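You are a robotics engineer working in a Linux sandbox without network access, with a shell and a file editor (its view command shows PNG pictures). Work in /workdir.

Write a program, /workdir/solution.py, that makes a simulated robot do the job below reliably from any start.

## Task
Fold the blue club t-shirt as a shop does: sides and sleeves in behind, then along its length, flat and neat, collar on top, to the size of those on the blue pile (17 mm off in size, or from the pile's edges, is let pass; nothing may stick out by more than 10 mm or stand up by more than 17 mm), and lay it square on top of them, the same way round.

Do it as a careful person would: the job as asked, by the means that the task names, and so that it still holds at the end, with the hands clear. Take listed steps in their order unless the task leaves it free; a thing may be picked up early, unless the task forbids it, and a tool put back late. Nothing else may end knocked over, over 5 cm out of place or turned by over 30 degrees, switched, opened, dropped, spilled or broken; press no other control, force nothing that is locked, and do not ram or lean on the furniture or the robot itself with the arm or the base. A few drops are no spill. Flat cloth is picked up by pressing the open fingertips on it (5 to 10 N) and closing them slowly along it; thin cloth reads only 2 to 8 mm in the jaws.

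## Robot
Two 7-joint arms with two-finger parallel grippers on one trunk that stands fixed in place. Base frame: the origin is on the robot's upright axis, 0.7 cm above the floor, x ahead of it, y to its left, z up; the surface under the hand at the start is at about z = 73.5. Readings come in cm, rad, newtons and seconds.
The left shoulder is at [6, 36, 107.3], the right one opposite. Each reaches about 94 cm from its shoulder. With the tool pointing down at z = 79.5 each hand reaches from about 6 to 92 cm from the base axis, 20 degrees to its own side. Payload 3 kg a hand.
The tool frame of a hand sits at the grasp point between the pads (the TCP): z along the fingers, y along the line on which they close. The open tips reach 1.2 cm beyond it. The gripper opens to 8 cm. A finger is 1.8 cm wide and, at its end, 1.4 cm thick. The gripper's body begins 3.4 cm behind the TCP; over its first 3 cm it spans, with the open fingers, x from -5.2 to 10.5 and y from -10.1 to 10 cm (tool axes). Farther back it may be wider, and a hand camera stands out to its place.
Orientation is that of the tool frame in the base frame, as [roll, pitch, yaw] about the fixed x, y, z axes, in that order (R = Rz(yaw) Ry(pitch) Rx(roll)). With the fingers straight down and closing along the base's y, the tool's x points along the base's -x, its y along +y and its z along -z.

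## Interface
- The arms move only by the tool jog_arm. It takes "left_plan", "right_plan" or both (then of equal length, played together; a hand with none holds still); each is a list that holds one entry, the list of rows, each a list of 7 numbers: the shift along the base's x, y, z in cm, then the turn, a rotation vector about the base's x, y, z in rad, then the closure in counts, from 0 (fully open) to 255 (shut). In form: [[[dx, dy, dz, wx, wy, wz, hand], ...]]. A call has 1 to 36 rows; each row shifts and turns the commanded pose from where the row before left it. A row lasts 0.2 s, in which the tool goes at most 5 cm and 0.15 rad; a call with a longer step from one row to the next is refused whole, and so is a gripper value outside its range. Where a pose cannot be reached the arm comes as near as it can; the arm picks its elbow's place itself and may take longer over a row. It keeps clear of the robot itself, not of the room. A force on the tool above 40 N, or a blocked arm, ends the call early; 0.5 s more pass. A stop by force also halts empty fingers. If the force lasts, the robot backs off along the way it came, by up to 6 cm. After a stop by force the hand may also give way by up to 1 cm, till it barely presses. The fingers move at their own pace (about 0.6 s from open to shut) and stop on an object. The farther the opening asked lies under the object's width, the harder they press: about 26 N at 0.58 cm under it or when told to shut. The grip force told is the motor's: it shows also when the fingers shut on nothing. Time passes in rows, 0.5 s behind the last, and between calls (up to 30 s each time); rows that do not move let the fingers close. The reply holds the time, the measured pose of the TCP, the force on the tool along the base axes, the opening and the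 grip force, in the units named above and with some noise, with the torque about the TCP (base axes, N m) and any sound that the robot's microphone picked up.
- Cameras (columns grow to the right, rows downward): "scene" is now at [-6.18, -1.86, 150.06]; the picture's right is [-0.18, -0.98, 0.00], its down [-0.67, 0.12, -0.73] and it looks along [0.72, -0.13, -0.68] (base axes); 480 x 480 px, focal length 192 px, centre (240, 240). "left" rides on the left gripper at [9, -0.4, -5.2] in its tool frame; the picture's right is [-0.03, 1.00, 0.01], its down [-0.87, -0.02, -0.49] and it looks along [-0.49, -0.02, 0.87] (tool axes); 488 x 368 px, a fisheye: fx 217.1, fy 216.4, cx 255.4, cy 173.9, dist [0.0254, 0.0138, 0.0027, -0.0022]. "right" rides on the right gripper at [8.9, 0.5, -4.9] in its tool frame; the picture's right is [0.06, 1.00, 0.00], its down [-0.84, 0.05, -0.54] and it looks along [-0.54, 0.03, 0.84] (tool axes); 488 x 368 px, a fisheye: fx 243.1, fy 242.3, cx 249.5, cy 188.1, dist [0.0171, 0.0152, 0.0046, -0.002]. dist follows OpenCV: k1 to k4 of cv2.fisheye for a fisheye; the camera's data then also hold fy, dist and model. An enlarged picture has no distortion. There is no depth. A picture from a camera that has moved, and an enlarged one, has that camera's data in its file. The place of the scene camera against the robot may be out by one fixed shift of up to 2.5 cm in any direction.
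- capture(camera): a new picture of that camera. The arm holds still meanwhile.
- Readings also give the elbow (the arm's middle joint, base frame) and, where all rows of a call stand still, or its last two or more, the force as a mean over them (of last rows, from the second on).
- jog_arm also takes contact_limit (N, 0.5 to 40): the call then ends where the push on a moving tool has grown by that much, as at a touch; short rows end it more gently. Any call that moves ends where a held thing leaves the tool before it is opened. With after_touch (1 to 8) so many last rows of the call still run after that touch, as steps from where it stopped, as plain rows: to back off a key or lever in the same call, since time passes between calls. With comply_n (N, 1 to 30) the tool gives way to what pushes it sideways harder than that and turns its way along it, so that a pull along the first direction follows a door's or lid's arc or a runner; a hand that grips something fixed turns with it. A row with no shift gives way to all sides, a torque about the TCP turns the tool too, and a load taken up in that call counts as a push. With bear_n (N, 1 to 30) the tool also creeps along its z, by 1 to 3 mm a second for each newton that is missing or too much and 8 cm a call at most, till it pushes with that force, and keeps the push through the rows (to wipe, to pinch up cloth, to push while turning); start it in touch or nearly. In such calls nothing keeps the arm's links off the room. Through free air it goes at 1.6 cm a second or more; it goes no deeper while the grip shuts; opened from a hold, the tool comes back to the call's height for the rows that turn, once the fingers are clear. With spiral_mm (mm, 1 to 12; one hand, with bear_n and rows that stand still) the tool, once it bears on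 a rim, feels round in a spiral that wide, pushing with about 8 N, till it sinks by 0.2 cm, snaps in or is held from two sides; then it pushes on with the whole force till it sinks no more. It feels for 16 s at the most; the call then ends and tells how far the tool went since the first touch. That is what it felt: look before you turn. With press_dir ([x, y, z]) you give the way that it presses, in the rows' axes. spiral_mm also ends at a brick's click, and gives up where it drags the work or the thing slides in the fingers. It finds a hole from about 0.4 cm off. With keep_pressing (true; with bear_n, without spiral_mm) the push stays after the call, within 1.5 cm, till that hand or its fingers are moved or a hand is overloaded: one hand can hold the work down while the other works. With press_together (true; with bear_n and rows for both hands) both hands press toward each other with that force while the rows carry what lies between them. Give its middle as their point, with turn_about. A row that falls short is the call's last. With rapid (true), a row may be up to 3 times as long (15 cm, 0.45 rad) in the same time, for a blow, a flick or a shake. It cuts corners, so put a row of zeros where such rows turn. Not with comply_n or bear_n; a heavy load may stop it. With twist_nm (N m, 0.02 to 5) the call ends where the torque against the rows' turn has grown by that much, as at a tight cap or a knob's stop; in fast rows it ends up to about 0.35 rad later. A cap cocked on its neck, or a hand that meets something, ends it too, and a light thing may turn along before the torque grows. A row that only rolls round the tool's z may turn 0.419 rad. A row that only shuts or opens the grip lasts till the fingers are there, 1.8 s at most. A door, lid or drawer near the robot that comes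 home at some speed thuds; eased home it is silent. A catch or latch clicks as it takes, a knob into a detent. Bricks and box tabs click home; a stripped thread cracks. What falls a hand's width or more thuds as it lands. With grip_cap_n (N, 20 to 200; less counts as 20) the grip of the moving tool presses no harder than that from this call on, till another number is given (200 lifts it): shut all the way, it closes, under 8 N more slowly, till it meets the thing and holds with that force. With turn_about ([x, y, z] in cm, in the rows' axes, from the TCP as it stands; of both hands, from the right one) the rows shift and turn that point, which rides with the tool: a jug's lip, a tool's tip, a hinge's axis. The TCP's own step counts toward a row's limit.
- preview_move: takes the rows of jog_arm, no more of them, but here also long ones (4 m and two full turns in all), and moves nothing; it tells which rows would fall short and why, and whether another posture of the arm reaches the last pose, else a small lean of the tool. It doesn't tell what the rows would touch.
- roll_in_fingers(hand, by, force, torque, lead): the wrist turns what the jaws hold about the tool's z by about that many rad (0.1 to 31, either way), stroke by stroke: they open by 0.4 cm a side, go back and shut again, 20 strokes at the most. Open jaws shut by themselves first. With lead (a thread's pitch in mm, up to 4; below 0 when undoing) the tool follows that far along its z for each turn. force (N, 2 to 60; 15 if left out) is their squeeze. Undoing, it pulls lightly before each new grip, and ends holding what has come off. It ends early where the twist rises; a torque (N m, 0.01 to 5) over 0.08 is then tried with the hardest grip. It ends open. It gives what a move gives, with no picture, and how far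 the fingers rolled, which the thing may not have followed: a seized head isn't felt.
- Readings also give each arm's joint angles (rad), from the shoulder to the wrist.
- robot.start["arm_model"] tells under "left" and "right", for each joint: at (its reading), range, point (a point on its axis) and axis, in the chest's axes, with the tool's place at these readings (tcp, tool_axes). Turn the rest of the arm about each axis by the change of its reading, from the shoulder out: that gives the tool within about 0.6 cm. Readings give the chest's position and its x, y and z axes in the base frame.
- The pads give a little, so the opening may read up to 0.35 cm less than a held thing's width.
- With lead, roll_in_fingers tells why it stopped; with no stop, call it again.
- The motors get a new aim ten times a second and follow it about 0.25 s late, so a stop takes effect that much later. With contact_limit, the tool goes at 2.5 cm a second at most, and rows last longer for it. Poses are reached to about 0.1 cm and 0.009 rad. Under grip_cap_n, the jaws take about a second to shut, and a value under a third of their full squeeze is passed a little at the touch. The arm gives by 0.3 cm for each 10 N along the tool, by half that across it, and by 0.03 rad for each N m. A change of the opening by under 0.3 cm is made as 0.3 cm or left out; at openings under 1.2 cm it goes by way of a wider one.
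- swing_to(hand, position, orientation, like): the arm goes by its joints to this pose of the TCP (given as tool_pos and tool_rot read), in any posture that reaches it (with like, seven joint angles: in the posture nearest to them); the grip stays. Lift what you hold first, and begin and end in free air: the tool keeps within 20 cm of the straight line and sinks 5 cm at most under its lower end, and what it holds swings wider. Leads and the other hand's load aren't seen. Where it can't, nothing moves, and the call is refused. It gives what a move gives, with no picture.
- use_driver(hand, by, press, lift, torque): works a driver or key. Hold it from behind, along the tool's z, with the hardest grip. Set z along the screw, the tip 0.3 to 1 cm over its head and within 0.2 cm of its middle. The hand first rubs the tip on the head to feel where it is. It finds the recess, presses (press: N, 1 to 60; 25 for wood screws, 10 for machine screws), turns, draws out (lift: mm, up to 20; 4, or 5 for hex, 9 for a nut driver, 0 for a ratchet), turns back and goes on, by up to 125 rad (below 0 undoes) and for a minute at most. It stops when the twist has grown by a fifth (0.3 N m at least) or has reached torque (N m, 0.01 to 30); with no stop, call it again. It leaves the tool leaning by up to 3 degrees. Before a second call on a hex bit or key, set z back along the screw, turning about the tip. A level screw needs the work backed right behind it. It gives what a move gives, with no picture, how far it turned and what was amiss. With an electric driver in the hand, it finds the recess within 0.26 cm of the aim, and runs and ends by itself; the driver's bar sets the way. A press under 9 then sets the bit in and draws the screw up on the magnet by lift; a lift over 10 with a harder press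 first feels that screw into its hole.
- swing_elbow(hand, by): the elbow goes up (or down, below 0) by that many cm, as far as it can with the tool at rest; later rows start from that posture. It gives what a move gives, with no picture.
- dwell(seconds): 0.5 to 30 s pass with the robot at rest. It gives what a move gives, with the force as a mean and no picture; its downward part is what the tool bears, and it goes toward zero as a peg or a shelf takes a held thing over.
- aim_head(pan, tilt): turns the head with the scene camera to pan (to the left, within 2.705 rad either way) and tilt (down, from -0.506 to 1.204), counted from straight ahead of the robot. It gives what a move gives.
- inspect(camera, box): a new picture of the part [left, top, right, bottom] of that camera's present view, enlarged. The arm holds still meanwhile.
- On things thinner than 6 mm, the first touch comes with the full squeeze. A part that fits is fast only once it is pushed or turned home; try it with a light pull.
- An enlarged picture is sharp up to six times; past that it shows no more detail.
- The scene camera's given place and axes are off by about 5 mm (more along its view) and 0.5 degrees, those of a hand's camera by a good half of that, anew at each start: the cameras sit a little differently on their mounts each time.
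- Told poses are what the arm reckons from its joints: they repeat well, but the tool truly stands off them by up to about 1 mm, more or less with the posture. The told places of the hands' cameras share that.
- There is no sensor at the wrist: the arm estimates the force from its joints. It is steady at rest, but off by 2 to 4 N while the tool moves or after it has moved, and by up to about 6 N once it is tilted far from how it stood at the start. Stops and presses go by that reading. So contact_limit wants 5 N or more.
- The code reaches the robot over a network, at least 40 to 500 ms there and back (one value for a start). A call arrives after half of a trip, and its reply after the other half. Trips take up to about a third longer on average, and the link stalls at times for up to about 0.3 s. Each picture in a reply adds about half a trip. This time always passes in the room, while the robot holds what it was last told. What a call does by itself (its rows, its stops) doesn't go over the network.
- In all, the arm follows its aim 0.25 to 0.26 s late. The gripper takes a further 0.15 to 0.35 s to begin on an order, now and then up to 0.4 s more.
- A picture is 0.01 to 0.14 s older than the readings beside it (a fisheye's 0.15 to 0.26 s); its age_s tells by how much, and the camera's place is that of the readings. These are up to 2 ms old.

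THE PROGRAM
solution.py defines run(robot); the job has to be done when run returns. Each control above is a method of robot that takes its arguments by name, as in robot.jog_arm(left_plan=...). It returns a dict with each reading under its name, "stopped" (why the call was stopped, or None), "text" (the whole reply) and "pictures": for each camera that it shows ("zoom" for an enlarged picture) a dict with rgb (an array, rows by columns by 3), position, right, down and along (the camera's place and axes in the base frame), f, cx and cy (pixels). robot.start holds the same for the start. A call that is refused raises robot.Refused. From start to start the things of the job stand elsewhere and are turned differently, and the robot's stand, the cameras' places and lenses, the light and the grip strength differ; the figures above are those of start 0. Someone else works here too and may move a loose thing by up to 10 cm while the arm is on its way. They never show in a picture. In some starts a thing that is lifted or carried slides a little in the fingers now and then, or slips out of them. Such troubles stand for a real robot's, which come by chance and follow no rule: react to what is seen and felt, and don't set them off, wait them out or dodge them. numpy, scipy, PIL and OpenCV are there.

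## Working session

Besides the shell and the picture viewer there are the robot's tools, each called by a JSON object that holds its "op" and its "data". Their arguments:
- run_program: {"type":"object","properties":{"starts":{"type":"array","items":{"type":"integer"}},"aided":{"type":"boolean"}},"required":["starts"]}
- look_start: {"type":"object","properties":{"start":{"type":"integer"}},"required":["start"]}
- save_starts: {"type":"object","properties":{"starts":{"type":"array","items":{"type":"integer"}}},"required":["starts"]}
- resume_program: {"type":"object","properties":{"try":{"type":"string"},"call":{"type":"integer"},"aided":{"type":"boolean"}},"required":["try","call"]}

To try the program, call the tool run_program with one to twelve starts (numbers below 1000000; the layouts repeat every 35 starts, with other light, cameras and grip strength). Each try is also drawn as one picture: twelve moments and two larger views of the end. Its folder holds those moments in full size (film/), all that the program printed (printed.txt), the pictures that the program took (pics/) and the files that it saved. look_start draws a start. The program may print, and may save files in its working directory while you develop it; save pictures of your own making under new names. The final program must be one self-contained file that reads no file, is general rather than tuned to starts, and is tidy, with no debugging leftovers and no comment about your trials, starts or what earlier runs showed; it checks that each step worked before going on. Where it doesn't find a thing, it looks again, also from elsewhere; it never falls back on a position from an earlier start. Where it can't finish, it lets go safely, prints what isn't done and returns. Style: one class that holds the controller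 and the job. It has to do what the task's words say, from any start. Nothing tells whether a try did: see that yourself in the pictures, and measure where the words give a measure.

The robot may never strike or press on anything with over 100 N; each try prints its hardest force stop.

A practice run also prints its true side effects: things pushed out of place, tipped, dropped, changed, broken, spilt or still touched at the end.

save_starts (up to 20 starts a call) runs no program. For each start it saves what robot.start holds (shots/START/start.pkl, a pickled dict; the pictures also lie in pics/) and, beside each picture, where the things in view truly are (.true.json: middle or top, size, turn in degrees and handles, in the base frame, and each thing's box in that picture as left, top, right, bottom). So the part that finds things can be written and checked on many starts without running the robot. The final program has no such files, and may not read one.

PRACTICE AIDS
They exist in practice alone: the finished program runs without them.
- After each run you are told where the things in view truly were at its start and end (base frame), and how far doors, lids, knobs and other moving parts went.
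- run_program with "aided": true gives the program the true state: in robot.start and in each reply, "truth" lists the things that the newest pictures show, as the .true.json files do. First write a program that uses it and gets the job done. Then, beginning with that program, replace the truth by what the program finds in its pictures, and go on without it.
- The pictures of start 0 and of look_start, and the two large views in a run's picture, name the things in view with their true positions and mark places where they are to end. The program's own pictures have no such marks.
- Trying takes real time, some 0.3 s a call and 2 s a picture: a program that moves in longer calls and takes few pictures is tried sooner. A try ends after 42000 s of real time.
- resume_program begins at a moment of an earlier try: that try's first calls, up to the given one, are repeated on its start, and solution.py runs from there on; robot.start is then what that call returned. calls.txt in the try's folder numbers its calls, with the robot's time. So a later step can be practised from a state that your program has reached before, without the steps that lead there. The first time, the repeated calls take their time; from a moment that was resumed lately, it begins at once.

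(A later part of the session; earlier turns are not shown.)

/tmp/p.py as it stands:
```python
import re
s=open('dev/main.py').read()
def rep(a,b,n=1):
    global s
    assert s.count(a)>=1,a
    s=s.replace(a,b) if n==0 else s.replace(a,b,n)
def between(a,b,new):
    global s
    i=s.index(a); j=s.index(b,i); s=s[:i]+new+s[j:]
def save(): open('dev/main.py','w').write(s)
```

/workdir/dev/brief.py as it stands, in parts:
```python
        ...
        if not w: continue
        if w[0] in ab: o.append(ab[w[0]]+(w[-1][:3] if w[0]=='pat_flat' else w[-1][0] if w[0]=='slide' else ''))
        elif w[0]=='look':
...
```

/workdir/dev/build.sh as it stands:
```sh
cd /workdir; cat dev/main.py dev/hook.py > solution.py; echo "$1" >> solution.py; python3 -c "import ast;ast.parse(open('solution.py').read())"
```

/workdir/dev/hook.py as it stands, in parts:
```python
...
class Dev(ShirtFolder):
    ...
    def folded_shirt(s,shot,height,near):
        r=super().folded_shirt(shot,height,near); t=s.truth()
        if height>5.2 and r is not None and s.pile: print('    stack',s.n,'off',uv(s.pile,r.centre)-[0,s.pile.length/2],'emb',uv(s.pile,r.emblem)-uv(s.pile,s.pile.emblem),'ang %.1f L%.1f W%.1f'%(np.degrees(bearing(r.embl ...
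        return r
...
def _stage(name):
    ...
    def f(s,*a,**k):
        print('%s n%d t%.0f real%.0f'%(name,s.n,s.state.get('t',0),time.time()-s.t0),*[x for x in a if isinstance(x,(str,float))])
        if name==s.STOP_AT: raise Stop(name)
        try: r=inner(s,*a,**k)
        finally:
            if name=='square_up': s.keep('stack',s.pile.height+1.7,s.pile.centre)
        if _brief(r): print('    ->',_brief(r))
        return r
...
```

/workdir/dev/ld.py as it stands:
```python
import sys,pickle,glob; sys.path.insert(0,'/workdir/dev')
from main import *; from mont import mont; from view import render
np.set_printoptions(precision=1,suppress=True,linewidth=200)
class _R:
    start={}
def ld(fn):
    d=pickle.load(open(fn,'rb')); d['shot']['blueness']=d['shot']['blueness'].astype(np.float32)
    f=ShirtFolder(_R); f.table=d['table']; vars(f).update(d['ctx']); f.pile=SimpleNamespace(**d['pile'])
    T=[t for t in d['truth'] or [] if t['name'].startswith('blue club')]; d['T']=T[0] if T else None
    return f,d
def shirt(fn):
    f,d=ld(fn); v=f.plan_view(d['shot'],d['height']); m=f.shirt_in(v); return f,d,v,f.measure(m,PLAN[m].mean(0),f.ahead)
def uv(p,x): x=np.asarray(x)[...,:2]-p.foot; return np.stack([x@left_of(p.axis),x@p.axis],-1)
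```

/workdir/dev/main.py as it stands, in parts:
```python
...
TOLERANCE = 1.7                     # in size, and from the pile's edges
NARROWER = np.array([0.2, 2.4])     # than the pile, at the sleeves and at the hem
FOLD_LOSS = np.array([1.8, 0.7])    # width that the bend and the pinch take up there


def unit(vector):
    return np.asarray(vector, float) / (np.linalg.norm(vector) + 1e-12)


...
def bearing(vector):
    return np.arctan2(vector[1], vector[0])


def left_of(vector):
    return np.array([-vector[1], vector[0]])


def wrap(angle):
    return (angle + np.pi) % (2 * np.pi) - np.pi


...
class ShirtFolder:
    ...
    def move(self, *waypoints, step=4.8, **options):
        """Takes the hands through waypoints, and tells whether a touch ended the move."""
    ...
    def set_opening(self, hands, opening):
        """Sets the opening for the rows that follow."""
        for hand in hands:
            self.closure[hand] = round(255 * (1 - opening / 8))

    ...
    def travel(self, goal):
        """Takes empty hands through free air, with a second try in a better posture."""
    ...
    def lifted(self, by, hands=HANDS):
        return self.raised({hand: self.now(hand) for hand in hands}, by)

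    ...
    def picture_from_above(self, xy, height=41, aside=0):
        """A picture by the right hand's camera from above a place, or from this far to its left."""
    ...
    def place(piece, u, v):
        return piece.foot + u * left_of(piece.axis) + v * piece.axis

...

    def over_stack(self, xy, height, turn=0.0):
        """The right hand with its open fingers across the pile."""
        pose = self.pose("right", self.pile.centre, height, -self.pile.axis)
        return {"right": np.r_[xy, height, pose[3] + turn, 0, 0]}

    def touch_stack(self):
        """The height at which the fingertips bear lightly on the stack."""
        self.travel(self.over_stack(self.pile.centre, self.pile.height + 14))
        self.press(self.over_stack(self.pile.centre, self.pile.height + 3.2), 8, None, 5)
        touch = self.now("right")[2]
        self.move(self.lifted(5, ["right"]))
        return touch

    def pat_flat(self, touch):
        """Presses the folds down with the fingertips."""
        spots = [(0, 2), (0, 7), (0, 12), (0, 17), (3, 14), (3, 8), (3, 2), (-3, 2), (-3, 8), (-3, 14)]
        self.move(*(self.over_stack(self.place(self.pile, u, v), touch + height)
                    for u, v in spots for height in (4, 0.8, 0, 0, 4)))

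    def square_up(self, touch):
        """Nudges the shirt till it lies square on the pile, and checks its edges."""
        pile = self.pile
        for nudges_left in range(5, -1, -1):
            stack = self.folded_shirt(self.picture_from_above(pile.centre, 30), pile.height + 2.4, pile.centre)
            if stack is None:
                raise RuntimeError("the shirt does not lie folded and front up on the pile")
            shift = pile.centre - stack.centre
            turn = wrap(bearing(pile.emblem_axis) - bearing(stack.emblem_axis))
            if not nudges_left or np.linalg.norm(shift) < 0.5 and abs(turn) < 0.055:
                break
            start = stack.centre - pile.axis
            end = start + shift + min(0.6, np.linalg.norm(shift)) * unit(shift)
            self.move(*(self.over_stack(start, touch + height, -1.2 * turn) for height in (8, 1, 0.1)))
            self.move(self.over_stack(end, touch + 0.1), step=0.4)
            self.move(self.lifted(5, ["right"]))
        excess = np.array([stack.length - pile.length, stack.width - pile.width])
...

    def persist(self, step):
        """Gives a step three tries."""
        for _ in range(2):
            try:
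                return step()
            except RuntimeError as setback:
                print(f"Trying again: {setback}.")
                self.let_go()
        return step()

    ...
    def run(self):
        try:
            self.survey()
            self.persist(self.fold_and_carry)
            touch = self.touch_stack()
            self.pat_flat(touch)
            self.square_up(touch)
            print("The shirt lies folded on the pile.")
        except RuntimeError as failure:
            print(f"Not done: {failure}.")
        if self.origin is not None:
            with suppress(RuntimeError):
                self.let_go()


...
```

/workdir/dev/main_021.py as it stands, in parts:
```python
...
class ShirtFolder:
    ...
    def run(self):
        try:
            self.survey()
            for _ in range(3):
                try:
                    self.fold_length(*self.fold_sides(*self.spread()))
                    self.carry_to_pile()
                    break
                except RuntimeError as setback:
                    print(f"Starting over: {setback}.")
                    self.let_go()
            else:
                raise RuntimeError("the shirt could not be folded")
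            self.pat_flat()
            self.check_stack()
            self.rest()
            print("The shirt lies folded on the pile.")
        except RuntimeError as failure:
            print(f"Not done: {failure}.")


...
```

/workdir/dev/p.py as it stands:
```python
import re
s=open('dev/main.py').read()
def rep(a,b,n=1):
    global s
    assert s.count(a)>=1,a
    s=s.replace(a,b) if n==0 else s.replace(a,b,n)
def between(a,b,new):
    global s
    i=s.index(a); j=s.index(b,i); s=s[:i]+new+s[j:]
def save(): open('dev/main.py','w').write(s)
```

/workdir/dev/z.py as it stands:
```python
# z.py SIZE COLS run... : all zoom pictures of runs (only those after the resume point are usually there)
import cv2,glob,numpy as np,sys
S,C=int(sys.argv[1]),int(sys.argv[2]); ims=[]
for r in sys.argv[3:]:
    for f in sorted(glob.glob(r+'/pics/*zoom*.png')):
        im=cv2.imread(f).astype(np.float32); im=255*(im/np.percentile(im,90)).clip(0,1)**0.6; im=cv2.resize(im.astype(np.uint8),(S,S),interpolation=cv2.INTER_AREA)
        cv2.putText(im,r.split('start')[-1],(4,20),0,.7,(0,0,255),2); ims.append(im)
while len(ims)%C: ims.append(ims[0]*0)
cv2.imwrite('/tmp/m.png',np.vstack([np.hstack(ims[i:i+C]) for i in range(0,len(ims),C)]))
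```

```bash
cd /workdir && grep -v "truth {" runs/041_start62/log.txt | sed 's/array//g' | cut -c1-110
```

```text
    stack 2 off [0.9 0. ] emb [1.7 1.8] ang -3.3 L24.3 W18.5 top 6.5
     truth [([0.6, 9.1, 6.5]), ([-0.4, 10.8,  3.9]), ([-1. , 10.3,  1.9])]
-0.8 -1.5 0 1.8 [0.8 0.8 3.3] [-0.9  1.6  1.2] 5.27
    stack 8 off [ 0.5 -0.2] emb [1.1 1.7] ang -4.3 L24.0 W18.1 top 6.5
     truth [([0.2, 9. , 6.5]), ([-0.5, 10.8,  3.9]), ([-1. , 10.3,  1.9])]
-0.8 0 1.5 0.1 [-0.9  1.6  3.9] [-3.7 -0.9  2.4] 5.38
    stack 14 off [0.5 0.1] emb [1.2 2.1] ang -5.8 L24.1 W18.1 top 6.6
     truth [([0.3, 9.4, 6.6]), ([-0.5, 10.9,  3.9]), ([-1.1, 10.4,  1.9])]
-1.2 0 -1.5 1.2 [ 1.6 -1.4  1.4] [4.5 1.9 1.5] 4.97
    stack 20 off [ 0.6 -0.2] emb [1.2 1.5] ang -5.2 L24.0 W18.1 top 6.4
     truth [([0.3, 9. , 6.4]), ([-0.4, 10.8,  4. ]), ([-1. , 10.3,  1.9])]
-1.2 1.5 0 -0.5 [1.8 1.1 5.2] [ 3.9 -0.9  6. ] 4.95
    stack 26 off [ 1.1 -0.3] emb [2.3 1.4] ang -5.0 L23.9 W18.6 top 6.6
     truth [([0.9, 9. , 6.6]), ([-0.4, 10.8,  4. ]), ([-1. , 10.3,  1.9])]
-1.6 -1.5 0 1.4 [ 1.5 -1.4  2.8] [-0.8  1.4  2.5] 4.58
    stack 32 off [ 0.7 -0.2] emb [1.4 1.5] ang -4.2 L24.2 W18.0 top 6.4
     truth [([0.4, 9. , 6.4]), ([-0.6, 10.8,  4. ]), ([-1.1, 10.4,  1.9])]
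-1.6 0 1.5 2.2 [-1.5  1.   3.7] [-2.4 -0.6  0. ] 4.61
    stack 38 off [0.8 0.2] emb [1.6 2. ] ang -5.3 L24.1 W18.1 top 6.6
     truth [([0.4, 9.4, 6.6]), ([-0.6, 11. ,  3.9]), ([-1.1, 10.4,  1.9])]
end n38 t446 real310
```

```bash
cd /workdir && python3 - <<'E'
exec(open('dev/p.py').read())
between('    def over_stack(self','    def persist(self','''    def over_stack(self, xy, height, turn=0.0):
        """The right hand this far over the pile's top, with its fingers across the pile."""
        pose = self.pose("right", self.pile.centre, 0, -self.pile.axis)
        return {"right": np.r_[xy, self.pile.height + height, pose[3] + turn, 0, 0]}

    def pat_flat(self):
        """Presses the folds down with the open fingertips."""
        spots = [(0, 2), (0, 7), (0, 12), (0, 17), (3, 14), (3, 8), (3, 2), (-3, 2), (-3, 8), (-3, 14)]
        self.set_opening(["right"], 8)
        self.travel(self.over_stack(self.pile.centre, 14))
        self.move(*(self.over_stack(self.place(self.pile, u, v), height)
                    for u, v in spots for height in (7, 3.2, 2.4, 2.4, 7)))

    def square_up(self):
        """Nudges the shirt till it lies square on the pile, and checks its edges."""
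        pile = self.pile
        for nudges_left in range(4, -1, -1):
            stack = self.folded_shirt(self.picture_from_above(pile.centre, 30), pile.height + 2.4, pile.centre)
            if stack is None:
                raise RuntimeError("the shirt does not lie folded and front up on the pile")
            shift = pile.centre - stack.centre
            turn = wrap(bearing(pile.emblem_axis) - bearing(stack.emblem_axis))
            if not nudges_left or np.linalg.norm(shift) < 0.5 and abs(turn) < 0.055:
                break
            start = stack.centre - pile.axis
            end = start + shift + min(PILE_SWAY, 2 * np.linalg.norm(shift)) * unit(shift)
            self.move(*(self.over_stack(start, height, -1.3 * turn) for height in (11, 3.5, 1.9)))
            self.move(self.over_stack(end, 1.9), step=0.4)
            self.move(self.lifted(6, ["right"]))
        excess = np.array([stack.length - pile.length, stack.width - pile.width])
        edges = np.abs(np.array([pile.axis, left_of(pile.axis)]) @ shift) + excess / 2
        if max(*np.abs(excess), *edges) > TOLERANCE or abs(turn) > 0.15:
            raise RuntimeError("the shirt does not lie square on the pile")

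''')
rep('''            touch = self.touch_stack()
            self.pat_flat(touch)
            self.square_up(touch)
''','''            self.pat_flat()
            self.square_up()
''')
rep("FOLD_LOSS = np.array([1.8, 0.7])    # width that the bend and the pinch take up there\n","FOLD_LOSS = np.array([1.8, 0.7])    # width that the bend and the pinch take up there\nPILE_SWAY = 1.1                     # how far the soft pile gives before a shirt slides on it\n")
save()
E
sed -i "s/w\[-1\]\[0\] if w\[0\]=='slide'/('' if w[-1].startswith('real') else 'L') if w[0]=='slide'/; s/w\[-1\]\[:3\] if w\[0\]=='pat_flat'/'' if w[0]=='pat_flat'/" dev/brief.py; sed -i 's/isinstance(x,(str,float))\])/isinstance(x,(str,float)) or x is 12])/; s/or x is 12/or type(x)==int and x>0/' dev/hook.py; sh dev/build.sh "Dev.REAL=3600"; nproc
```

```text
2
```

{"op": "run_program", "data": {"starts": [37,40,45,52,47,61,67,42,46,57], "aided": true}}

```text
start 37: the program ran to its end; ended at 339 s after 153 calls; force stops 0; side effects: none; picture: runs/042_start37/film.png
truly, at the start (base frame, cm): blue club t-shirt middle [74.8, -7.4, 75.8], its own corners (two of the hem, then the upper outer ends) [[76.5, -8.2, 73.3], [73.5, -2.3, 73.3], [71.5, 1.5, 73.7], [80.9, -15.2, 73.3]], the middle of its top edge [75.5, 4.0, 73.3], 24% lying open; pink leader spool middle [64.7, 36.6, 75.1], turned -119.0 degrees; blue washer tub middle [50.0, 39.2, 75.2], turned -37.0 degrees; red spare spool middle [58.8, 41.6, 75.1], turned -89.0 degrees; green cleaner bottle middle [74.5, 39.9, 77.8], turned -65.0 degrees; orange bearing carton middle [43.1, 41.8, 75.3], turned -74.0 degrees; purple wax stick middle [56.4, 48.9, 76.0], turned -42.0 degrees; folded club t-shirt middle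 [83.6, -38.5, 76.2]; folded club t-shirt middle [82.9, -38.9, 74.2]; yellow grease jar middle [49.7, 49.8, 75.2], turned -79.0 degrees; amber oil dropper middle [61.8, 52.2, 77.4], turned -55.0 degrees; white swab tube middle [68.3, 53.6, 76.8], turned -78.0 degrees
truly, at the end (base frame, cm): blue club t-shirt middle [82.2, -37.6, 77.6], its own corners (two of the hem, then the upper outer ends) [[93.0, -39.4, 80.5], [93.4, -42.5, 78.6], [82.5, -33.6, 76.8], [82.4, -42.8, 77.3]], the middle of its top edge [90.9, -40.4, 80.3], 25% lying open; pink leader spool middle [64.7, 36.6, 75.1], turned -119.0 degrees; red spare spool middle [58.8, 41.6, 75.1], turned -89.0 degrees; blue washer tub middle [50.0, 39.2, 75.2], turned -37.0 degrees; purple wax stick middle [56.4, 48.9, 76.0], turned -42.0 degrees; green cleaner bottle middle [74.5, 39.9, 77.8], turned -65.0 degrees; amber oil dropper middle [61.8, 52.2, 77.4], turned -55.0 degrees; orange bearing carton middle [43.1, 41.8, 75.3], turned -74.0 degrees; yellow grease jar middle [49.7, 49.8, 75.2], turned -79.0 degrees; white swab tube middle [68.3, 53.6, 76.8], turned -78.0 degrees; folded club t-shirt middle [83.3, -38.5, 75.6]; folded club t-shirt middle [82.8, -38.9, 74.0]

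start 40: the program ran to its end; ended at 965 s after 420 calls; force stops 0; side effects: none; picture: runs/042_start40/film.png
truly, at the start (base frame, cm): blue club t-shirt middle [68.2, 0.5, 77.0], its own corners (two of the hem, then the upper outer ends) [[69.6, -0.8, 74.5], [68.8, 5.8, 74.5], [68.2, 10.0, 74.9], [71.3, -8.8, 74.5]], the middle of its top edge [72.8, 11.1, 74.5], 24% lying open; folded club t-shirt middle [68.6, -34.6, 77.4]; folded club t-shirt middle [67.9, -34.9, 75.4]; blue washer tub middle [58.9, 45.2, 76.4], turned -71.0 degrees
truly, at the end (base frame, cm): blue club t-shirt middle [74.5, 4.7, 74.8], its own corners (two of the hem, then the upper outer ends) [[51.1, -9.5, 75.0], [52.5, 20.6, 74.6], [87.3, 21.3, 74.5], [83.3, -10.8, 74.5]], the middle of its top edge [93.5, 3.8, 74.6], 90% lying open; folded club t-shirt middle [68.6, -34.6, 77.4]; folded club t-shirt middle [67.9, -34.9, 75.4]; pink leader spool middle [73.0, 45.7, 76.3], turned -104.0 degrees; green cleaner bottle middle [82.6, 54.1, 79.0], turned -127.0 degrees; white swab tube middle [89.2, 55.4, 78.0], turned -80.0 degrees; red spare spool middle [64.5, 48.3, 76.3], turned -97.0 degrees; blue washer tub middle [58.9, 45.2, 76.4], turned -71.0 degrees; purple wax stick middle [70.9, 57.0, 77.2], turned -111.0 degrees; amber oil dropper middle [78.5, 60.2, 78.6], turned -134.0 degrees

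start 45: the program ran to its end; ended at 635 s after 305 calls; force stops 0; side effects: none; picture: runs/042_start45/film.png
truly, at the start (base frame, cm): blue club t-shirt middle [64.6, -7.0, 76.8], its own corners (two of the hem, then the upper outer ends) [[66.5, -6.6, 74.3], [60.6, -3.5, 74.3], [56.8, -1.6, 74.7], [74.1, -9.8, 74.3]], the middle of its top edge [58.5, 2.8, 74.4], 24% lying open; blue washer tub middle [42.0, 30.0, 76.2], turned -51.0 degrees; pink leader spool middle [49.2, 35.0, 76.1], turned -59.0 degrees; green cleaner bottle middle [62.2, 38.6, 78.8], turned -67.0 degrees; red spare spool middle [41.5, 36.8, 76.1], turned -55.0 degrees; folded club t-shirt middle [68.4, -42.3, 77.2]; folded club t-shirt middle [67.9, -42.9, 75.2]; purple wax stick middle [47.4, 44.6, 77.0], turned -89.0 degrees; amber oil dropper middle [58.8, 48.9, 78.4], turned -94.0 degrees; yellow grease jar middle [41.7, 47.4, 76.2], turned -101.0 degrees; orange bearing carton middle [34.0, 45.0, 76.3], turned -39.0 degrees; white swab tube middle [67.1, 49.8, 77.8], turned -119.0 degrees
truly, at the end (base frame, cm): blue club t-shirt middle [65.4, -41.3, 78.7], its own corners (two of the hem, then the upper outer ends) [[75.7, -37.4, 78.8], [74.3, -42.4, 78.4], [61.6, -38.9, 77.6], [67.6, -39.4, 78.6]], the middle of its top edge [75.7, -41.4, 79.9], 22% lying open; green cleaner bottle middle [62.2, 38.6, 78.8], turned -67.0 degrees; folded club t-shirt middle [68.2, -42.2, 76.8]; pink leader spool middle [49.2, 35.0, 76.1], turned -59.0 degrees; folded club t-shirt middle [67.8, -42.9, 75.0]; amber oil dropper middle [58.8, 48.9, 78.4], turned -94.0 degrees; purple wax stick middle [47.4, 44.6, 77.0], turned -89.0 degrees; white swab tube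 middle [67.1, 49.8, 77.8], turned -119.0 degrees; blue washer tub middle [42.0, 30.0, 76.2], turned -51.0 degrees; red spare spool middle [41.5, 36.8, 76.1], turned -55.0 degrees; yellow grease jar middle [41.7, 47.4, 76.2], turned -101.0 degrees; orange bearing carton middle [34.0, 45.0, 76.3], turned -39.0 degrees

start 52: the program ran to its end; ended at 322 s after 145 calls; force stops 0; side effects: none; picture: runs/042_start52/film.png
truly, at the start (base frame, cm): blue club t-shirt middle [49.7, 25.7, 77.4], its own corners (two of the hem, then the upper outer ends) [[51.5, 24.9, 75.0], [48.2, 30.8, 75.0], [46.1, 34.4, 75.4], [56.1, 18.2, 74.9]], the middle of its top edge [49.9, 37.1, 75.0], 23% lying open; red spare spool middle [35.4, 61.5, 76.8], turned -88.0 degrees; pink leader spool middle [42.8, 62.6, 76.8], turned -70.0 degrees; folded club t-shirt middle [65.1, -20.3, 77.8]; blue washer tub middle [23.0, 62.3, 76.9], turned -37.0 degrees; folded club t-shirt middle [64.6, -21.0, 75.8]; amber oil dropper middle [42.6, 73.7, 79.1], turned -64.0 degrees; orange bearing carton middle [22.3, 69.4, 77.0], turned -65.0 degrees; green cleaner bottle middle [57.4, 72.0, 79.5], turned -60.0 degrees; purple wax stick middle [36.1, 76.2, 77.7], turned -96.0 degrees; yellow grease jar middle [29.0, 74.9, 76.9], turned -44.0 degrees
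truly, at the end (base frame, cm): blue club t-shirt middle [62.9, -19.9, 79.3], its own corners (two of the hem, then the upper outer ends) [[71.2, -16.9, 78.9], [71.4, -21.2, 79.2], [64.1, -15.7, 78.6], [66.8, -19.3, 79.2]], the middle of its top edge [75.1, -17.2, 79.2], 29% lying open; folded club t-shirt middle [65.1, -20.3, 77.4]; folded club t-shirt middle [64.7, -21.0, 75.7]; green cleaner bottle middle [57.4, 72.0, 79.5], turned -60.0 degrees; pink leader spool middle [42.8, 62.6, 76.8], turned -70.0 degrees; red spare spool middle [35.4, 61.5, 76.8], turned -88.0 degrees; amber oil dropper middle [42.6, 73.7, 79.1], turned -64.0 degrees; white swab tube middle [50.1, 81.5, 78.5], turned -34.0 degrees; purple wax stick middle [36.1, 76.2, 77.7], turned -96.0 degrees; blue washer tub middle [23.0, 62.3, 76.9], turned -37.0 degrees; yellow grease jar middle [29.0, 74.9, 76.9], turned -44.0 degrees

start 47: the program ran to its end; ended at 320 s after 135 calls; force stops 0; side effects: none; picture: runs/042_start47/film.png
truly, at the start (base frame, cm): blue club t-shirt middle [55.8, -2.8, 76.2], its own corners (two of the hem, then the upper outer ends) [[57.6, -3.4, 73.8], [54.0, 2.2, 73.8], [51.6, 5.7, 74.2], [62.7, -9.9, 73.8]], the middle of its top edge [55.3, 8.7, 73.8], 24% lying open; folded club t-shirt middle [46.1, -32.5, 76.7]; folded club t-shirt middle [45.6, -33.2, 74.6]; pink leader spool middle [47.9, 47.5, 75.6], turned -122.0 degrees; green cleaner bottle middle [58.1, 49.7, 78.3], turned -65.0 degrees; red spare spool middle [38.6, 50.5, 75.6], turned -109.0 degrees; blue washer tub middle [27.2, 44.8, 75.7], turned -88.0 degrees; white swab tube middle [56.6, 56.0, 77.3], turned -78.0 degrees; amber oil dropper middle [50.8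, 57.6, 77.9], turned -31.0 degrees; purple wax stick middle [41.1, 56.9, 76.5], turned -43.0 degrees; orange bearing carton middle [29.2, 52.2, 75.8], turned -107.0 degrees
truly, at the end (base frame, cm): blue club t-shirt middle [44.0, -32.8, 78.4], its own corners (two of the hem, then the upper outer ends) [[52.4, -30.3, 78.0], [53.5, -33.4, 78.4], [42.8, -28.5, 77.6], [45.8, -36.0, 78.2]], the middle of its top edge [55.7, -31.8, 77.9], 26% lying open; green cleaner bottle middle [58.1, 49.7, 78.3], turned -65.0 degrees; white swab tube middle [56.6, 56.0, 77.3], turned -78.0 degrees; folded club t-shirt middle [46.0, -32.4, 76.4]; pink leader spool middle [47.9, 47.5, 75.6], turned -122.0 degrees; amber oil dropper middle [50.8, 57.6, 77.9], turned -31.0 degrees; folded club t-shirt middle [45.6, -33.1, 74.6]; red spare spool middle [38.6, 50.5, 75.6], turned -109.0 degrees; purple wax stick middle [41.1, 56.9, 76.5], turned -43.0 degrees; yellow grease jar middle [33.1, 58.7, 75.7], turned -141.0 degrees; orange bearing carton middle [29.2, 52.2, 75.8], turned -107.0 degrees; blue washer tub middle [27.2, 44.8, 75.7], turned -88.0 degrees

start 61: the program ran to its end; ended at 7 s after 13 calls; force stops 0; side effects: none; picture: runs/042_start61/film.png
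truly, at the start (base frame, cm): blue club t-shirt middle [56.1, -16.8, 76.6], its own corners (two of the hem, then the upper outer ends) [[57.3, -18.2, 74.2], [57.2, -11.6, 74.2], [57.1, -7.3, 74.6], [58.2, -26.4, 74.1]], the middle of its top edge [61.7, -6.8, 74.2], 24% lying open; folded club t-shirt middle [46.3, -44.2, 77.0]; folded club t-shirt middle [45.6, -44.8, 75.0]; pink leader spool middle [70.9, 27.8, 76.0], turned -60.0 degrees; white swab tube middle [72.7, 34.9, 77.7], turned -123.0 degrees; green cleaner bottle middle [80.2, 33.6, 78.7], turned -117.0 degrees; amber oil dropper middle [69.6, 39.1, 78.3], turned -124.0 degrees; red spare spool middle [58.8, 40.0, 76.0], turned -50.0 degrees; purple wax stick middle [64.8, 43.3, 76.9], turned -139.0 degrees; blue washer tub middle [46.4, 36.2, 76.1], turned -122.0 degrees; orange bearing carton middle [51.6, 41.9, 76.2], turned -58.0 degrees; yellow grease jar middle [59.5, 46.5, 76.1], turned -115.0 degrees
truly, at the end (base frame, cm): blue club t-shirt middle [56.1, -16.8, 76.6], its own corners (two of the hem, then the upper outer ends) [[57.3, -18.2, 74.2], [57.2, -11.6, 74.2], [57.1, -7.3, 74.6], [58.2, -26.4, 74.1]], the middle of its top edge [61.7, -6.8, 74.2], 24% lying open; pink leader spool middle [70.9, 27.8, 76.0], turned -60.0 degrees; white swab tube middle [72.7, 34.9, 77.7], turned -123.0 degrees; red spare spool middle [58.8, 40.0, 76.0], turned -50.0 degrees; blue washer tub middle [46.4, 36.2, 76.1], turned -122.0 degrees; amber oil dropper middle [69.6, 39.1, 78.3], turned -124.0 degrees; orange bearing carton middle [51.6, 41.9, 76.2], turned -58.0 degrees; purple wax stick middle [64.8, 43.3, 76.9], turned -139.0 degrees; green cleaner bottle middle [80.2, 33.6, 78.7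], turned -117.0 degrees; folded club t-shirt middle [46.3, -44.2, 77.0]; yellow grease jar middle [59.5, 46.5, 76.1], turned -115.0 degrees; folded club t-shirt middle [45.6, -44.8, 75.0]

start 67: the program ran to its end; ended at 597 s after 259 calls; force stops 0; side effects: none; picture: runs/042_start67/film.png
truly, at the start (base frame, cm): blue club t-shirt middle [44.8, 15.0, 76.6], its own corners (two of the hem, then the upper outer ends) [[46.7, 15.2, 74.1], [41.1, 18.8, 74.1], [37.5, 21.0, 74.5], [54.0, 11.4, 74.1]], the middle of its top edge [39.6, 25.2, 74.1], 24% lying open; folded club t-shirt middle [59.9, -25.6, 77.0]; folded club t-shirt middle [59.6, -26.3, 75.0]; green cleaner bottle middle [57.2, 61.0, 78.6], turned -48.0 degrees
truly, at the end (base frame, cm): blue club t-shirt middle [59.0, -25.6, 78.2], its own corners (two of the hem, then the upper outer ends) [[69.0, -19.7, 78.9], [67.5, -25.0, 78.1], [60.4, -21.7, 78.1], [60.0, -26.0, 77.8]], the middle of its top edge [68.9, -21.4, 79.0], 26% lying open; green cleaner bottle middle [57.2, 61.0, 78.6], turned -48.0 degrees; folded club t-shirt middle [59.3, -25.7, 76.3]; folded club t-shirt middle [59.3, -26.4, 74.8]; pink leader spool middle [49.6, 64.9, 75.9], turned -109.0 degrees; white swab tube middle [54.5, 70.1, 77.6], turned -79.0 degrees; amber oil dropper middle [47.2, 71.6, 78.2], turned -53.0 degrees; purple wax stick middle [42.0, 67.8, 76.8], turned -119.0 degrees; red spare spool middle [34.3, 59.3, 75.9], turned -46.0 degrees; yellow grease jar middle [35.7, 69.2, 76.0], turned -109.0 degrees

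start 42: the program ran to its end; ended at 395 s after 151 calls; force stops 0; side effects: none; picture: runs/042_start42/film.png
truly, at the start (base frame, cm): blue club t-shirt middle [59.1, -12.7, 76.4], its own corners (two of the hem, then the upper outer ends) [[60.8, -13.5, 74.0], [57.8, -7.5, 74.0], [55.9, -3.8, 74.4], [65.2, -20.5, 73.9]], the middle of its top edge [59.8, -1.2, 74.0], 24% lying open; folded club t-shirt middle [49.3, -43.8, 76.8]; folded club t-shirt middle [48.8, -44.4, 74.8]; green cleaner bottle middle [77.6, 36.2, 78.4], turned -78.0 degrees; pink leader spool middle [65.9, 41.3, 75.7], turned -61.0 degrees; blue washer tub middle [50.0, 40.5, 75.8], turned -68.0 degrees; red spare spool middle [59.0, 43.4, 75.7], turned -57.0 degrees; amber oil dropper middle [74.8, 42.4, 78.1], turned -105.0 degrees; purple wax stick middle [69.1, 48.8, 76.6], turned -118.0 degrees
truly, at the end (base frame, cm): blue club t-shirt middle [49.1, -43.4, 78.6], its own corners (two of the hem, then the upper outer ends) [[56.3, -37.3, 77.6], [58.4, -44.1, 80.5], [50.7, -38.7, 78.9], [50.7, -47.2, 78.1]], the middle of its top edge [60.4, -41.9, 79.6], 26% lying open; red spare spool middle [59.0, 43.4, 75.7], turned -57.0 degrees; pink leader spool middle [65.9, 41.3, 75.7], turned -61.0 degrees; blue washer tub middle [50.0, 40.5, 75.8], turned -68.0 degrees; folded club t-shirt middle [49.0, -43.8, 76.5]; purple wax stick middle [69.1, 48.8, 76.6], turned -118.0 degrees; amber oil dropper middle [74.8, 42.4, 78.1], turned -105.0 degrees; green cleaner bottle middle [77.6, 36.2, 78.4], turned -78.0 degrees; folded club t-shirt middle [48.7, -44.4, 74.7]; orange bearing carton middle [57.6, 53.6, 75.9], turned -106.0 degrees; yellow grease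 jar middle [65.0, 52.6, 75.8], turned -83.0 degrees; white swab tube middle [85.5, 43.8, 77.4], turned -82.0 degrees

start 46: the program ran to its end; ended at 386 s after 157 calls; force stops 0; side effects: none; picture: runs/042_start46/film.png
truly, at the start (base frame, cm): blue club t-shirt middle [54.6, -17.0, 77.8], its own corners (two of the hem, then the upper outer ends) [[56.4, -17.3, 75.3], [52.0, -12.3, 75.3], [49.1, -9.2, 75.7], [62.5, -22.8, 75.3]], the middle of its top edge [52.2, -5.7, 75.3], 24% lying open; folded club t-shirt middle [56.0, -48.3, 78.2]; folded club t-shirt middle [55.3, -48.8, 76.2]; green cleaner bottle middle [65.6, 36.8, 79.8], turned -137.0 degrees; pink leader spool middle [55.5, 36.3, 77.1], turned -104.0 degrees; red spare spool middle [44.3, 33.1, 77.1], turned -95.0 degrees; white swab tube middle [61.5, 41.7, 78.8], turned -70.0 degrees; blue washer tub middle [36.1, 27.9, 77.2], turned -44.0 degrees; purple wax stick middle [47.2, 41.2, 78.0], turned -56.0 degrees; yellow grease jar middle [40.9, 39.7, 77.2], turned -101.0 degrees; amber oil dropper middle [53.8, 46.4, 79.4], turned -40.0 degrees
truly, at the end (base frame, cm): blue club t-shirt middle [55.0, -48.0, 79.7], its own corners (two of the hem, then the upper outer ends) [[63.5, -50.3, 79.5], [63.1, -53.8, 79.4], [57.5, -45.1, 78.9], [56.6, -47.3, 79.5]], the middle of its top edge [65.3, -52.0, 79.8], 25% lying open; green cleaner bottle middle [65.6, 36.8, 79.8], turned -137.0 degrees; folded club t-shirt middle [55.9, -48.3, 77.8]; pink leader spool middle [55.5, 36.3, 77.1], turned -104.0 degrees; white swab tube middle [61.5, 41.7, 78.8], turned -70.0 degrees; folded club t-shirt middle [55.3, -48.8, 76.0]; red spare spool middle [44.3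, 33.1, 77.1], turned -95.0 degrees; purple wax stick middle [47.2, 41.2, 78.0], turned -56.0 degrees; amber oil dropper middle [53.8, 46.4, 79.4], turned -40.0 degrees; yellow grease jar middle [40.9, 39.7, 77.2], turned -101.0 degrees; blue washer tub middle [36.1, 27.9, 77.2], turned -44.0 degrees; orange bearing carton middle [32.1, 42.2, 77.3], turned -101.0 degrees

start 57: the program ran to its end; ended at 333 s after 154 calls; force stops 0; side effects: none; picture: runs/042_start57/film.png
truly, at the start (base frame, cm): blue club t-shirt middle [47.2, 22.2, 77.7], its own corners (two of the hem, then the upper outer ends) [[49.1, 22.1, 75.2], [44.2, 26.6, 75.2], [41.0, 29.3, 75.6], [55.7, 17.2, 75.2]], the middle of its top edge [43.7, 33.1, 75.3], 24% lying open; green cleaner bottle middle [50.0, 64.1, 79.7], turned -95.0 degrees; pink leader spool middle [41.0, 64.4, 77.0], turned -78.0 degrees; red spare spool middle [31.7, 65.1, 77.0], turned -105.0 degrees; amber oil dropper middle [44.2, 71.3, 79.3], turned -88.0 degrees; folded club t-shirt middle [56.3, -26.1, 78.1]; blue washer tub middle [22.9, 61.7, 77.1], turned -44.0 degrees; purple wax stick middle [36.5, 73.1, 77.9], turned -51.0 degrees; folded club t-shirt middle [55.9, -26.8, 76.1]; yellow grease jar middle [29.6, 74.3, 77.1], turned -45.0 degrees; white swab tube middle [43.9, 79.0, 78.7], turned -63.0 degrees
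truly, at the end (base frame, cm): blue club t-shirt middle [55.2, -26.3, 79.6], its own corners (two of the hem, then the upper outer ends) [[61.7, -19.1, 79.0], [62.7, -26.5, 79.1], [56.1, -21.7, 79.8], [57.9, -25.8, 80.0]], the middle of its top edge [65.7, -22.6, 79.3], 29% lying open; folded club t-shirt middle [56.2, -26.2, 77.6]; folded club t-shirt middle [55.9, -26.9, 75.9]; green cleaner bottle middle [50.0, 64.1, 79.7], turned -95.0 degrees; pink leader spool middle [41.0, 64.4, 77.0], turned -78.0 degrees; amber oil dropper middle [44.2, 71.3, 79.3], turned -88.0 degrees; red spare spool middle [31.7, 65.1, 77.0], turned -105.0 degrees; purple wax stick middle [36.5, 73.1, 77.9], turned -51.0 degrees; white swab tube middle [43.9, 79.0, 78.7], turned -63.0 degrees
```

```bash
cd /workdir; cp dev/main.py dev/main_042.py; python3 dev/brief.py 042 | cut -c1-900; python3 dev/t6.py runs/042* | grep -v corners; python3 dev/z.py 380 4 runs/042_start{37,45,52,47,67,42,46,57}
```

```text
37: P D Ly HEM (0 .85.80) SH (1 .69.62) sL (1 .69.78) s (1 .80.79) FS >80:left hand would fall short: row 5 (row 5: the arm would meet the other arm; short by 3.1 cm and 0.0 rad) FS FL C w1.01 pat SQ {[0.9 0.9] ang 0.5 L22.0 W18.8 top 7.7} {[0.4 0.6] ang 3.9 L21.4 W18.1 top 7.5} <the shirt does not lie folded and front up on the pile.> go n151 t338 real1871
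40: P D Ly (0 .95.84) HEM (0 .79.74) SH (1 .62.63) sL (1 .64.77) s (0 .82.70) SH (1 .66.63) sL (0 .68.77) s (0 .84.73) SH (1 .59.69) sL (0 .61.78) s (0 .79.76) SH (1 .61.68) sL (1 .64.79) s (0 .80.78) SH (1 .65.69) sL (1 .67.80) s (0 .84.81) SH (1 .60.67) sL (1 .60.80) s (0 .78.80) SH HEM (0 .78.78) SH (1 .69.64) sL (1 .75.77) s (0 .83.78) SH (1 .70.63) sL (0 .76.75) s (0 .82.73) SH (1 .59.67) sL (1 .61.78) s <the shirt could not be spread out.> go (0 .78.76) SH (1 .67.64) sL (0 .71.78) s (0 .83.77) SH (1 .67.64) sL (0 .71.80) s (0 .82.76) SH (1 .65.62) sL (0 .71.77) s (0 .82.76) SH <STOP limit> n418 t964 real3601
42: !wall11 P D Ly HEM (1 .80.72) sL (0 .72.79) s (1 .80.79) FS FS FL C w0.78 pat SQ {[0.3 1.7] ang 2.8 L23.7 W18.5 top 7.2} {[0.3 1.1] ang 4.7 L22.7 W18.4 top 7.2} {[0.3 1.1] ang 4.5 L22.7 W18.4 top 7.1} {[0.2 1.1] ang 4.9 L22.6 W18.3 top 7.1} {[0.2 1.1] ang 4.4 L22.6 W18.4 top 7.1} <The shirt lies folded on the pile.> go n149 t393 real1992
45: P D Ly HEM (0 .72.64) SH (1 .65.62) s (1 .76.64) sL (1 .69.80) s (0 .82.78) SH (1 .62.63) s (1 .80.64) sL (0 .67.80) s (0 .82.79) SH (1 .61.63) s (1 .79.64) sL (0 .65.80) s (0 .81.78) SH (1 .61.63) s (1 .81.65) sL (0 .64.72) s (1 .81.67) sL (0 .65.80) s (1 .81.78) FS FS FL C w1.10 pat SQ {[-0. 1.4] ang 0.8 L20.5 W18.2 top 8.0} {[0.1 1.1] ang 3.8 L20.7 W18.2 top 8.3} {[0.1 1. ] ang 3.3 L20.8 W18.2 top 8.4} {[0.1 1. ] ang 3.5 L20.8 W18.4 top 8.5} {[0.2 1. ] ang 3.8 L20.9 W18.4 top 8.5} <The shirt lies folded on the pile.> go n303 t634 real2799
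46: P D Ly HEM (1 .70.64) sL (1 .69.76) s (1 .80.69) sL (1 .69.81) s (1 .82.79) FS FS FL C w0.77 pat SQ {[-0.1 1. ] ang -6.7 L22.4 W17.8 top 6.5} {[0.1 0.7] ang -2.1 L21.5 W17.6 top 6.7} {[-0. 0.4] ang -1.5 L21.2 W17.5 top 6.8} <The shirt lies folded on the pile.> go n155 t385 real1882
47: P D Ly HEM (1 .68.66) sL (1 .69.80) s (1 .82.78) FS FS FL C w0.87 pat SQ swr {[-0.5 -0.5] ang 0.3 L22.7 W17.8 top 6.8} {[-0.3 -0.3] ang 1.6 L22.7 W17.6 top 6.7} <The shirt lies folded on the pile.> go n133 t319 real1658
52: P D Ly HEM (0 .81.75) SH (1 .79.65) sL (1 .82.79) s (1 .82.78) FS FS FL C w0.89 pat SQ {[ 1. -0.9] ang -0.5 L23.3 W18.8 top 6.1} {[ 0.3 -0.3] ang -1.1 L23.3 W18.5 top 6.9} <The shirt lies folded on the pile.> go n143 t322 real1726
57: P D Ly HEM (1 .70.67) sL (1 .69.78) s (1 .81.78) FS FS FL <the pinch caught no cloth.> go FL C w0.84 pat SQ {[0.7 0.8] ang 7.8 L22.1 W19.2 top 7.0} !wall11 {[0.3 0.2] ang 3.2 L22.1 W19.0 top 7.0} >148:the right forearm leant on something, up to 7 N !wall11 {[-0. 0.1] ang 2.7 L22.2 W19.1 top 7.0} <The shirt lies folded on the pile.> go >150:the right forearm leant on something, up to 8 N !wall11 >151:the right forearm leant on something, up to 56 N >151:stopped in row 2 (right hand): the arm was blocked (forearm on something outside); the commanded pose is now the measured one n152 t333 real1875
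61: <the table's edges were not found.> n13 t6 real9
67: P D Ly P D Ly P D Ly P D Ly P D Ly P D Ly P D Ly P D Ly (0 .89.84) HEM (1 .71.70) sL (1 .72.79) s (1 .81.78) FS FS FL C w0.82 pat SQ <The shirt lies folded on the pile.> go n257 t597 real3143
042_start37 strip L43.2 W [16.7 18.2 18.9] neck [-0.2 41.8] top 2.7 parcel L22.2 W18.3 neck [-0.4 18.3] hem [20.9 22.1] top 4.2
   pile L22.0 W18.2 | fold [2.3 2.6 0.8] sides [-0.1  8.9  9.1] [-0.1  8.4  8.6] neck [-0.1 18.5] hem [20.2 21.5] top 7.3 
042_start42 strip L43.4 W [15.7 18.8 19.4] neck [-0.5 42.2] top 3.5 parcel L21.7 W18.9 neck [-1.  19.9] hem [21.1 20.1] top 4.1
   pile L21.9 W18.2 | fold [0.9 0.6 0.8] sides [8.8 9.6 9.2] [7.9 9.1 8.8] neck [ 0.8 22.2] hem [18.5 20.1] top 7.1 
042_start45 strip L42.3 W [16.8 18.9 19.8] neck [ 0.2 40.5] top 3.2 parcel L21.5 W18.8 neck [ 0.4 18.2] hem [21.3 20.7] top 4.2
   pile L21.9 W18.2 | fold [1.8 1.5 1.9] sides [6.8 9.4 9.1] [3.2 8.6 9.1] neck [-0.4 19. ] hem [19.2 17.5] top 8.5 
042_start46 strip L43.1 W [15.2 18.8 18. ] neck [-0.9 42.1] top 2.7 parcel L21.3 W17.8 neck [-0.5 19.8] hem [19.8 20.5] top 3.7
   pile L21.7 W18.3 | fold [1.  0.8 0.6] sides [8.6 8.6 8.4] [8.4 8.6 8.9] neck [-1.7 20.7] hem [18.6 19. ] top 6.8 
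042_start47 strip L43.7 W [16.8 18.7 18.4] neck [ 0.5 42.5] top 3.7 parcel L21.4 W18.3 neck [ 0.3 20.3] hem [20.9 20.8] top 3.6
   pile L21.8 W18.2 | fold [-1.3 -0.9 -0.1] sides [8.1 8.6 8.6] [10.1  9.4  8.8] neck [-0.8 20.6] hem [17.6 18.2] top 6.7 
042_start52 strip L43.1 W [16.7 18.4 19.2] neck [-2.  42.1] top 3.5 parcel L21.5 W18.5 neck [-2.5 19.3] hem [21.1 19.9] top 4.2
   pile L21.8 W18.2 | fold [-1.  -0.9 -0.9] sides [9.1 9.2 9.6] [8.6 8.9 8.6] neck [ 1.2 21.3] hem [17.5 17.1] top 6.9 
042_start57 strip L42.9 W [17.  18.  19.9] neck [-1.4 41.8] top 3.5 parcel L21.9 W19.1 neck [-0.7 20.4] hem [20.3 19.5] top 4.3
   pile L21.9 W18.2 | fold [1.1 0.2 0.4] sides [ 8.6  9.2 10.1] [9.2 9.6 9.4] neck [ 0.6 21. ] hem [18.  17.1] top 7.0 
042_start67 strip L43.1 W [16.  18.4 19.1] neck [-1.9 42.2] top 3.3 parcel L21.6 W18.6 neck [-1.4 20. ] hem [20.7 19.4] top 4.1
   pile L22.2 W18.5 | fold [1.4 1.  1.2] sides [7.4 9.2 8.4] [8.2 8.9 9.1] neck [ 0.4 20.9] hem [21.6 18.2] top 6.6 
```

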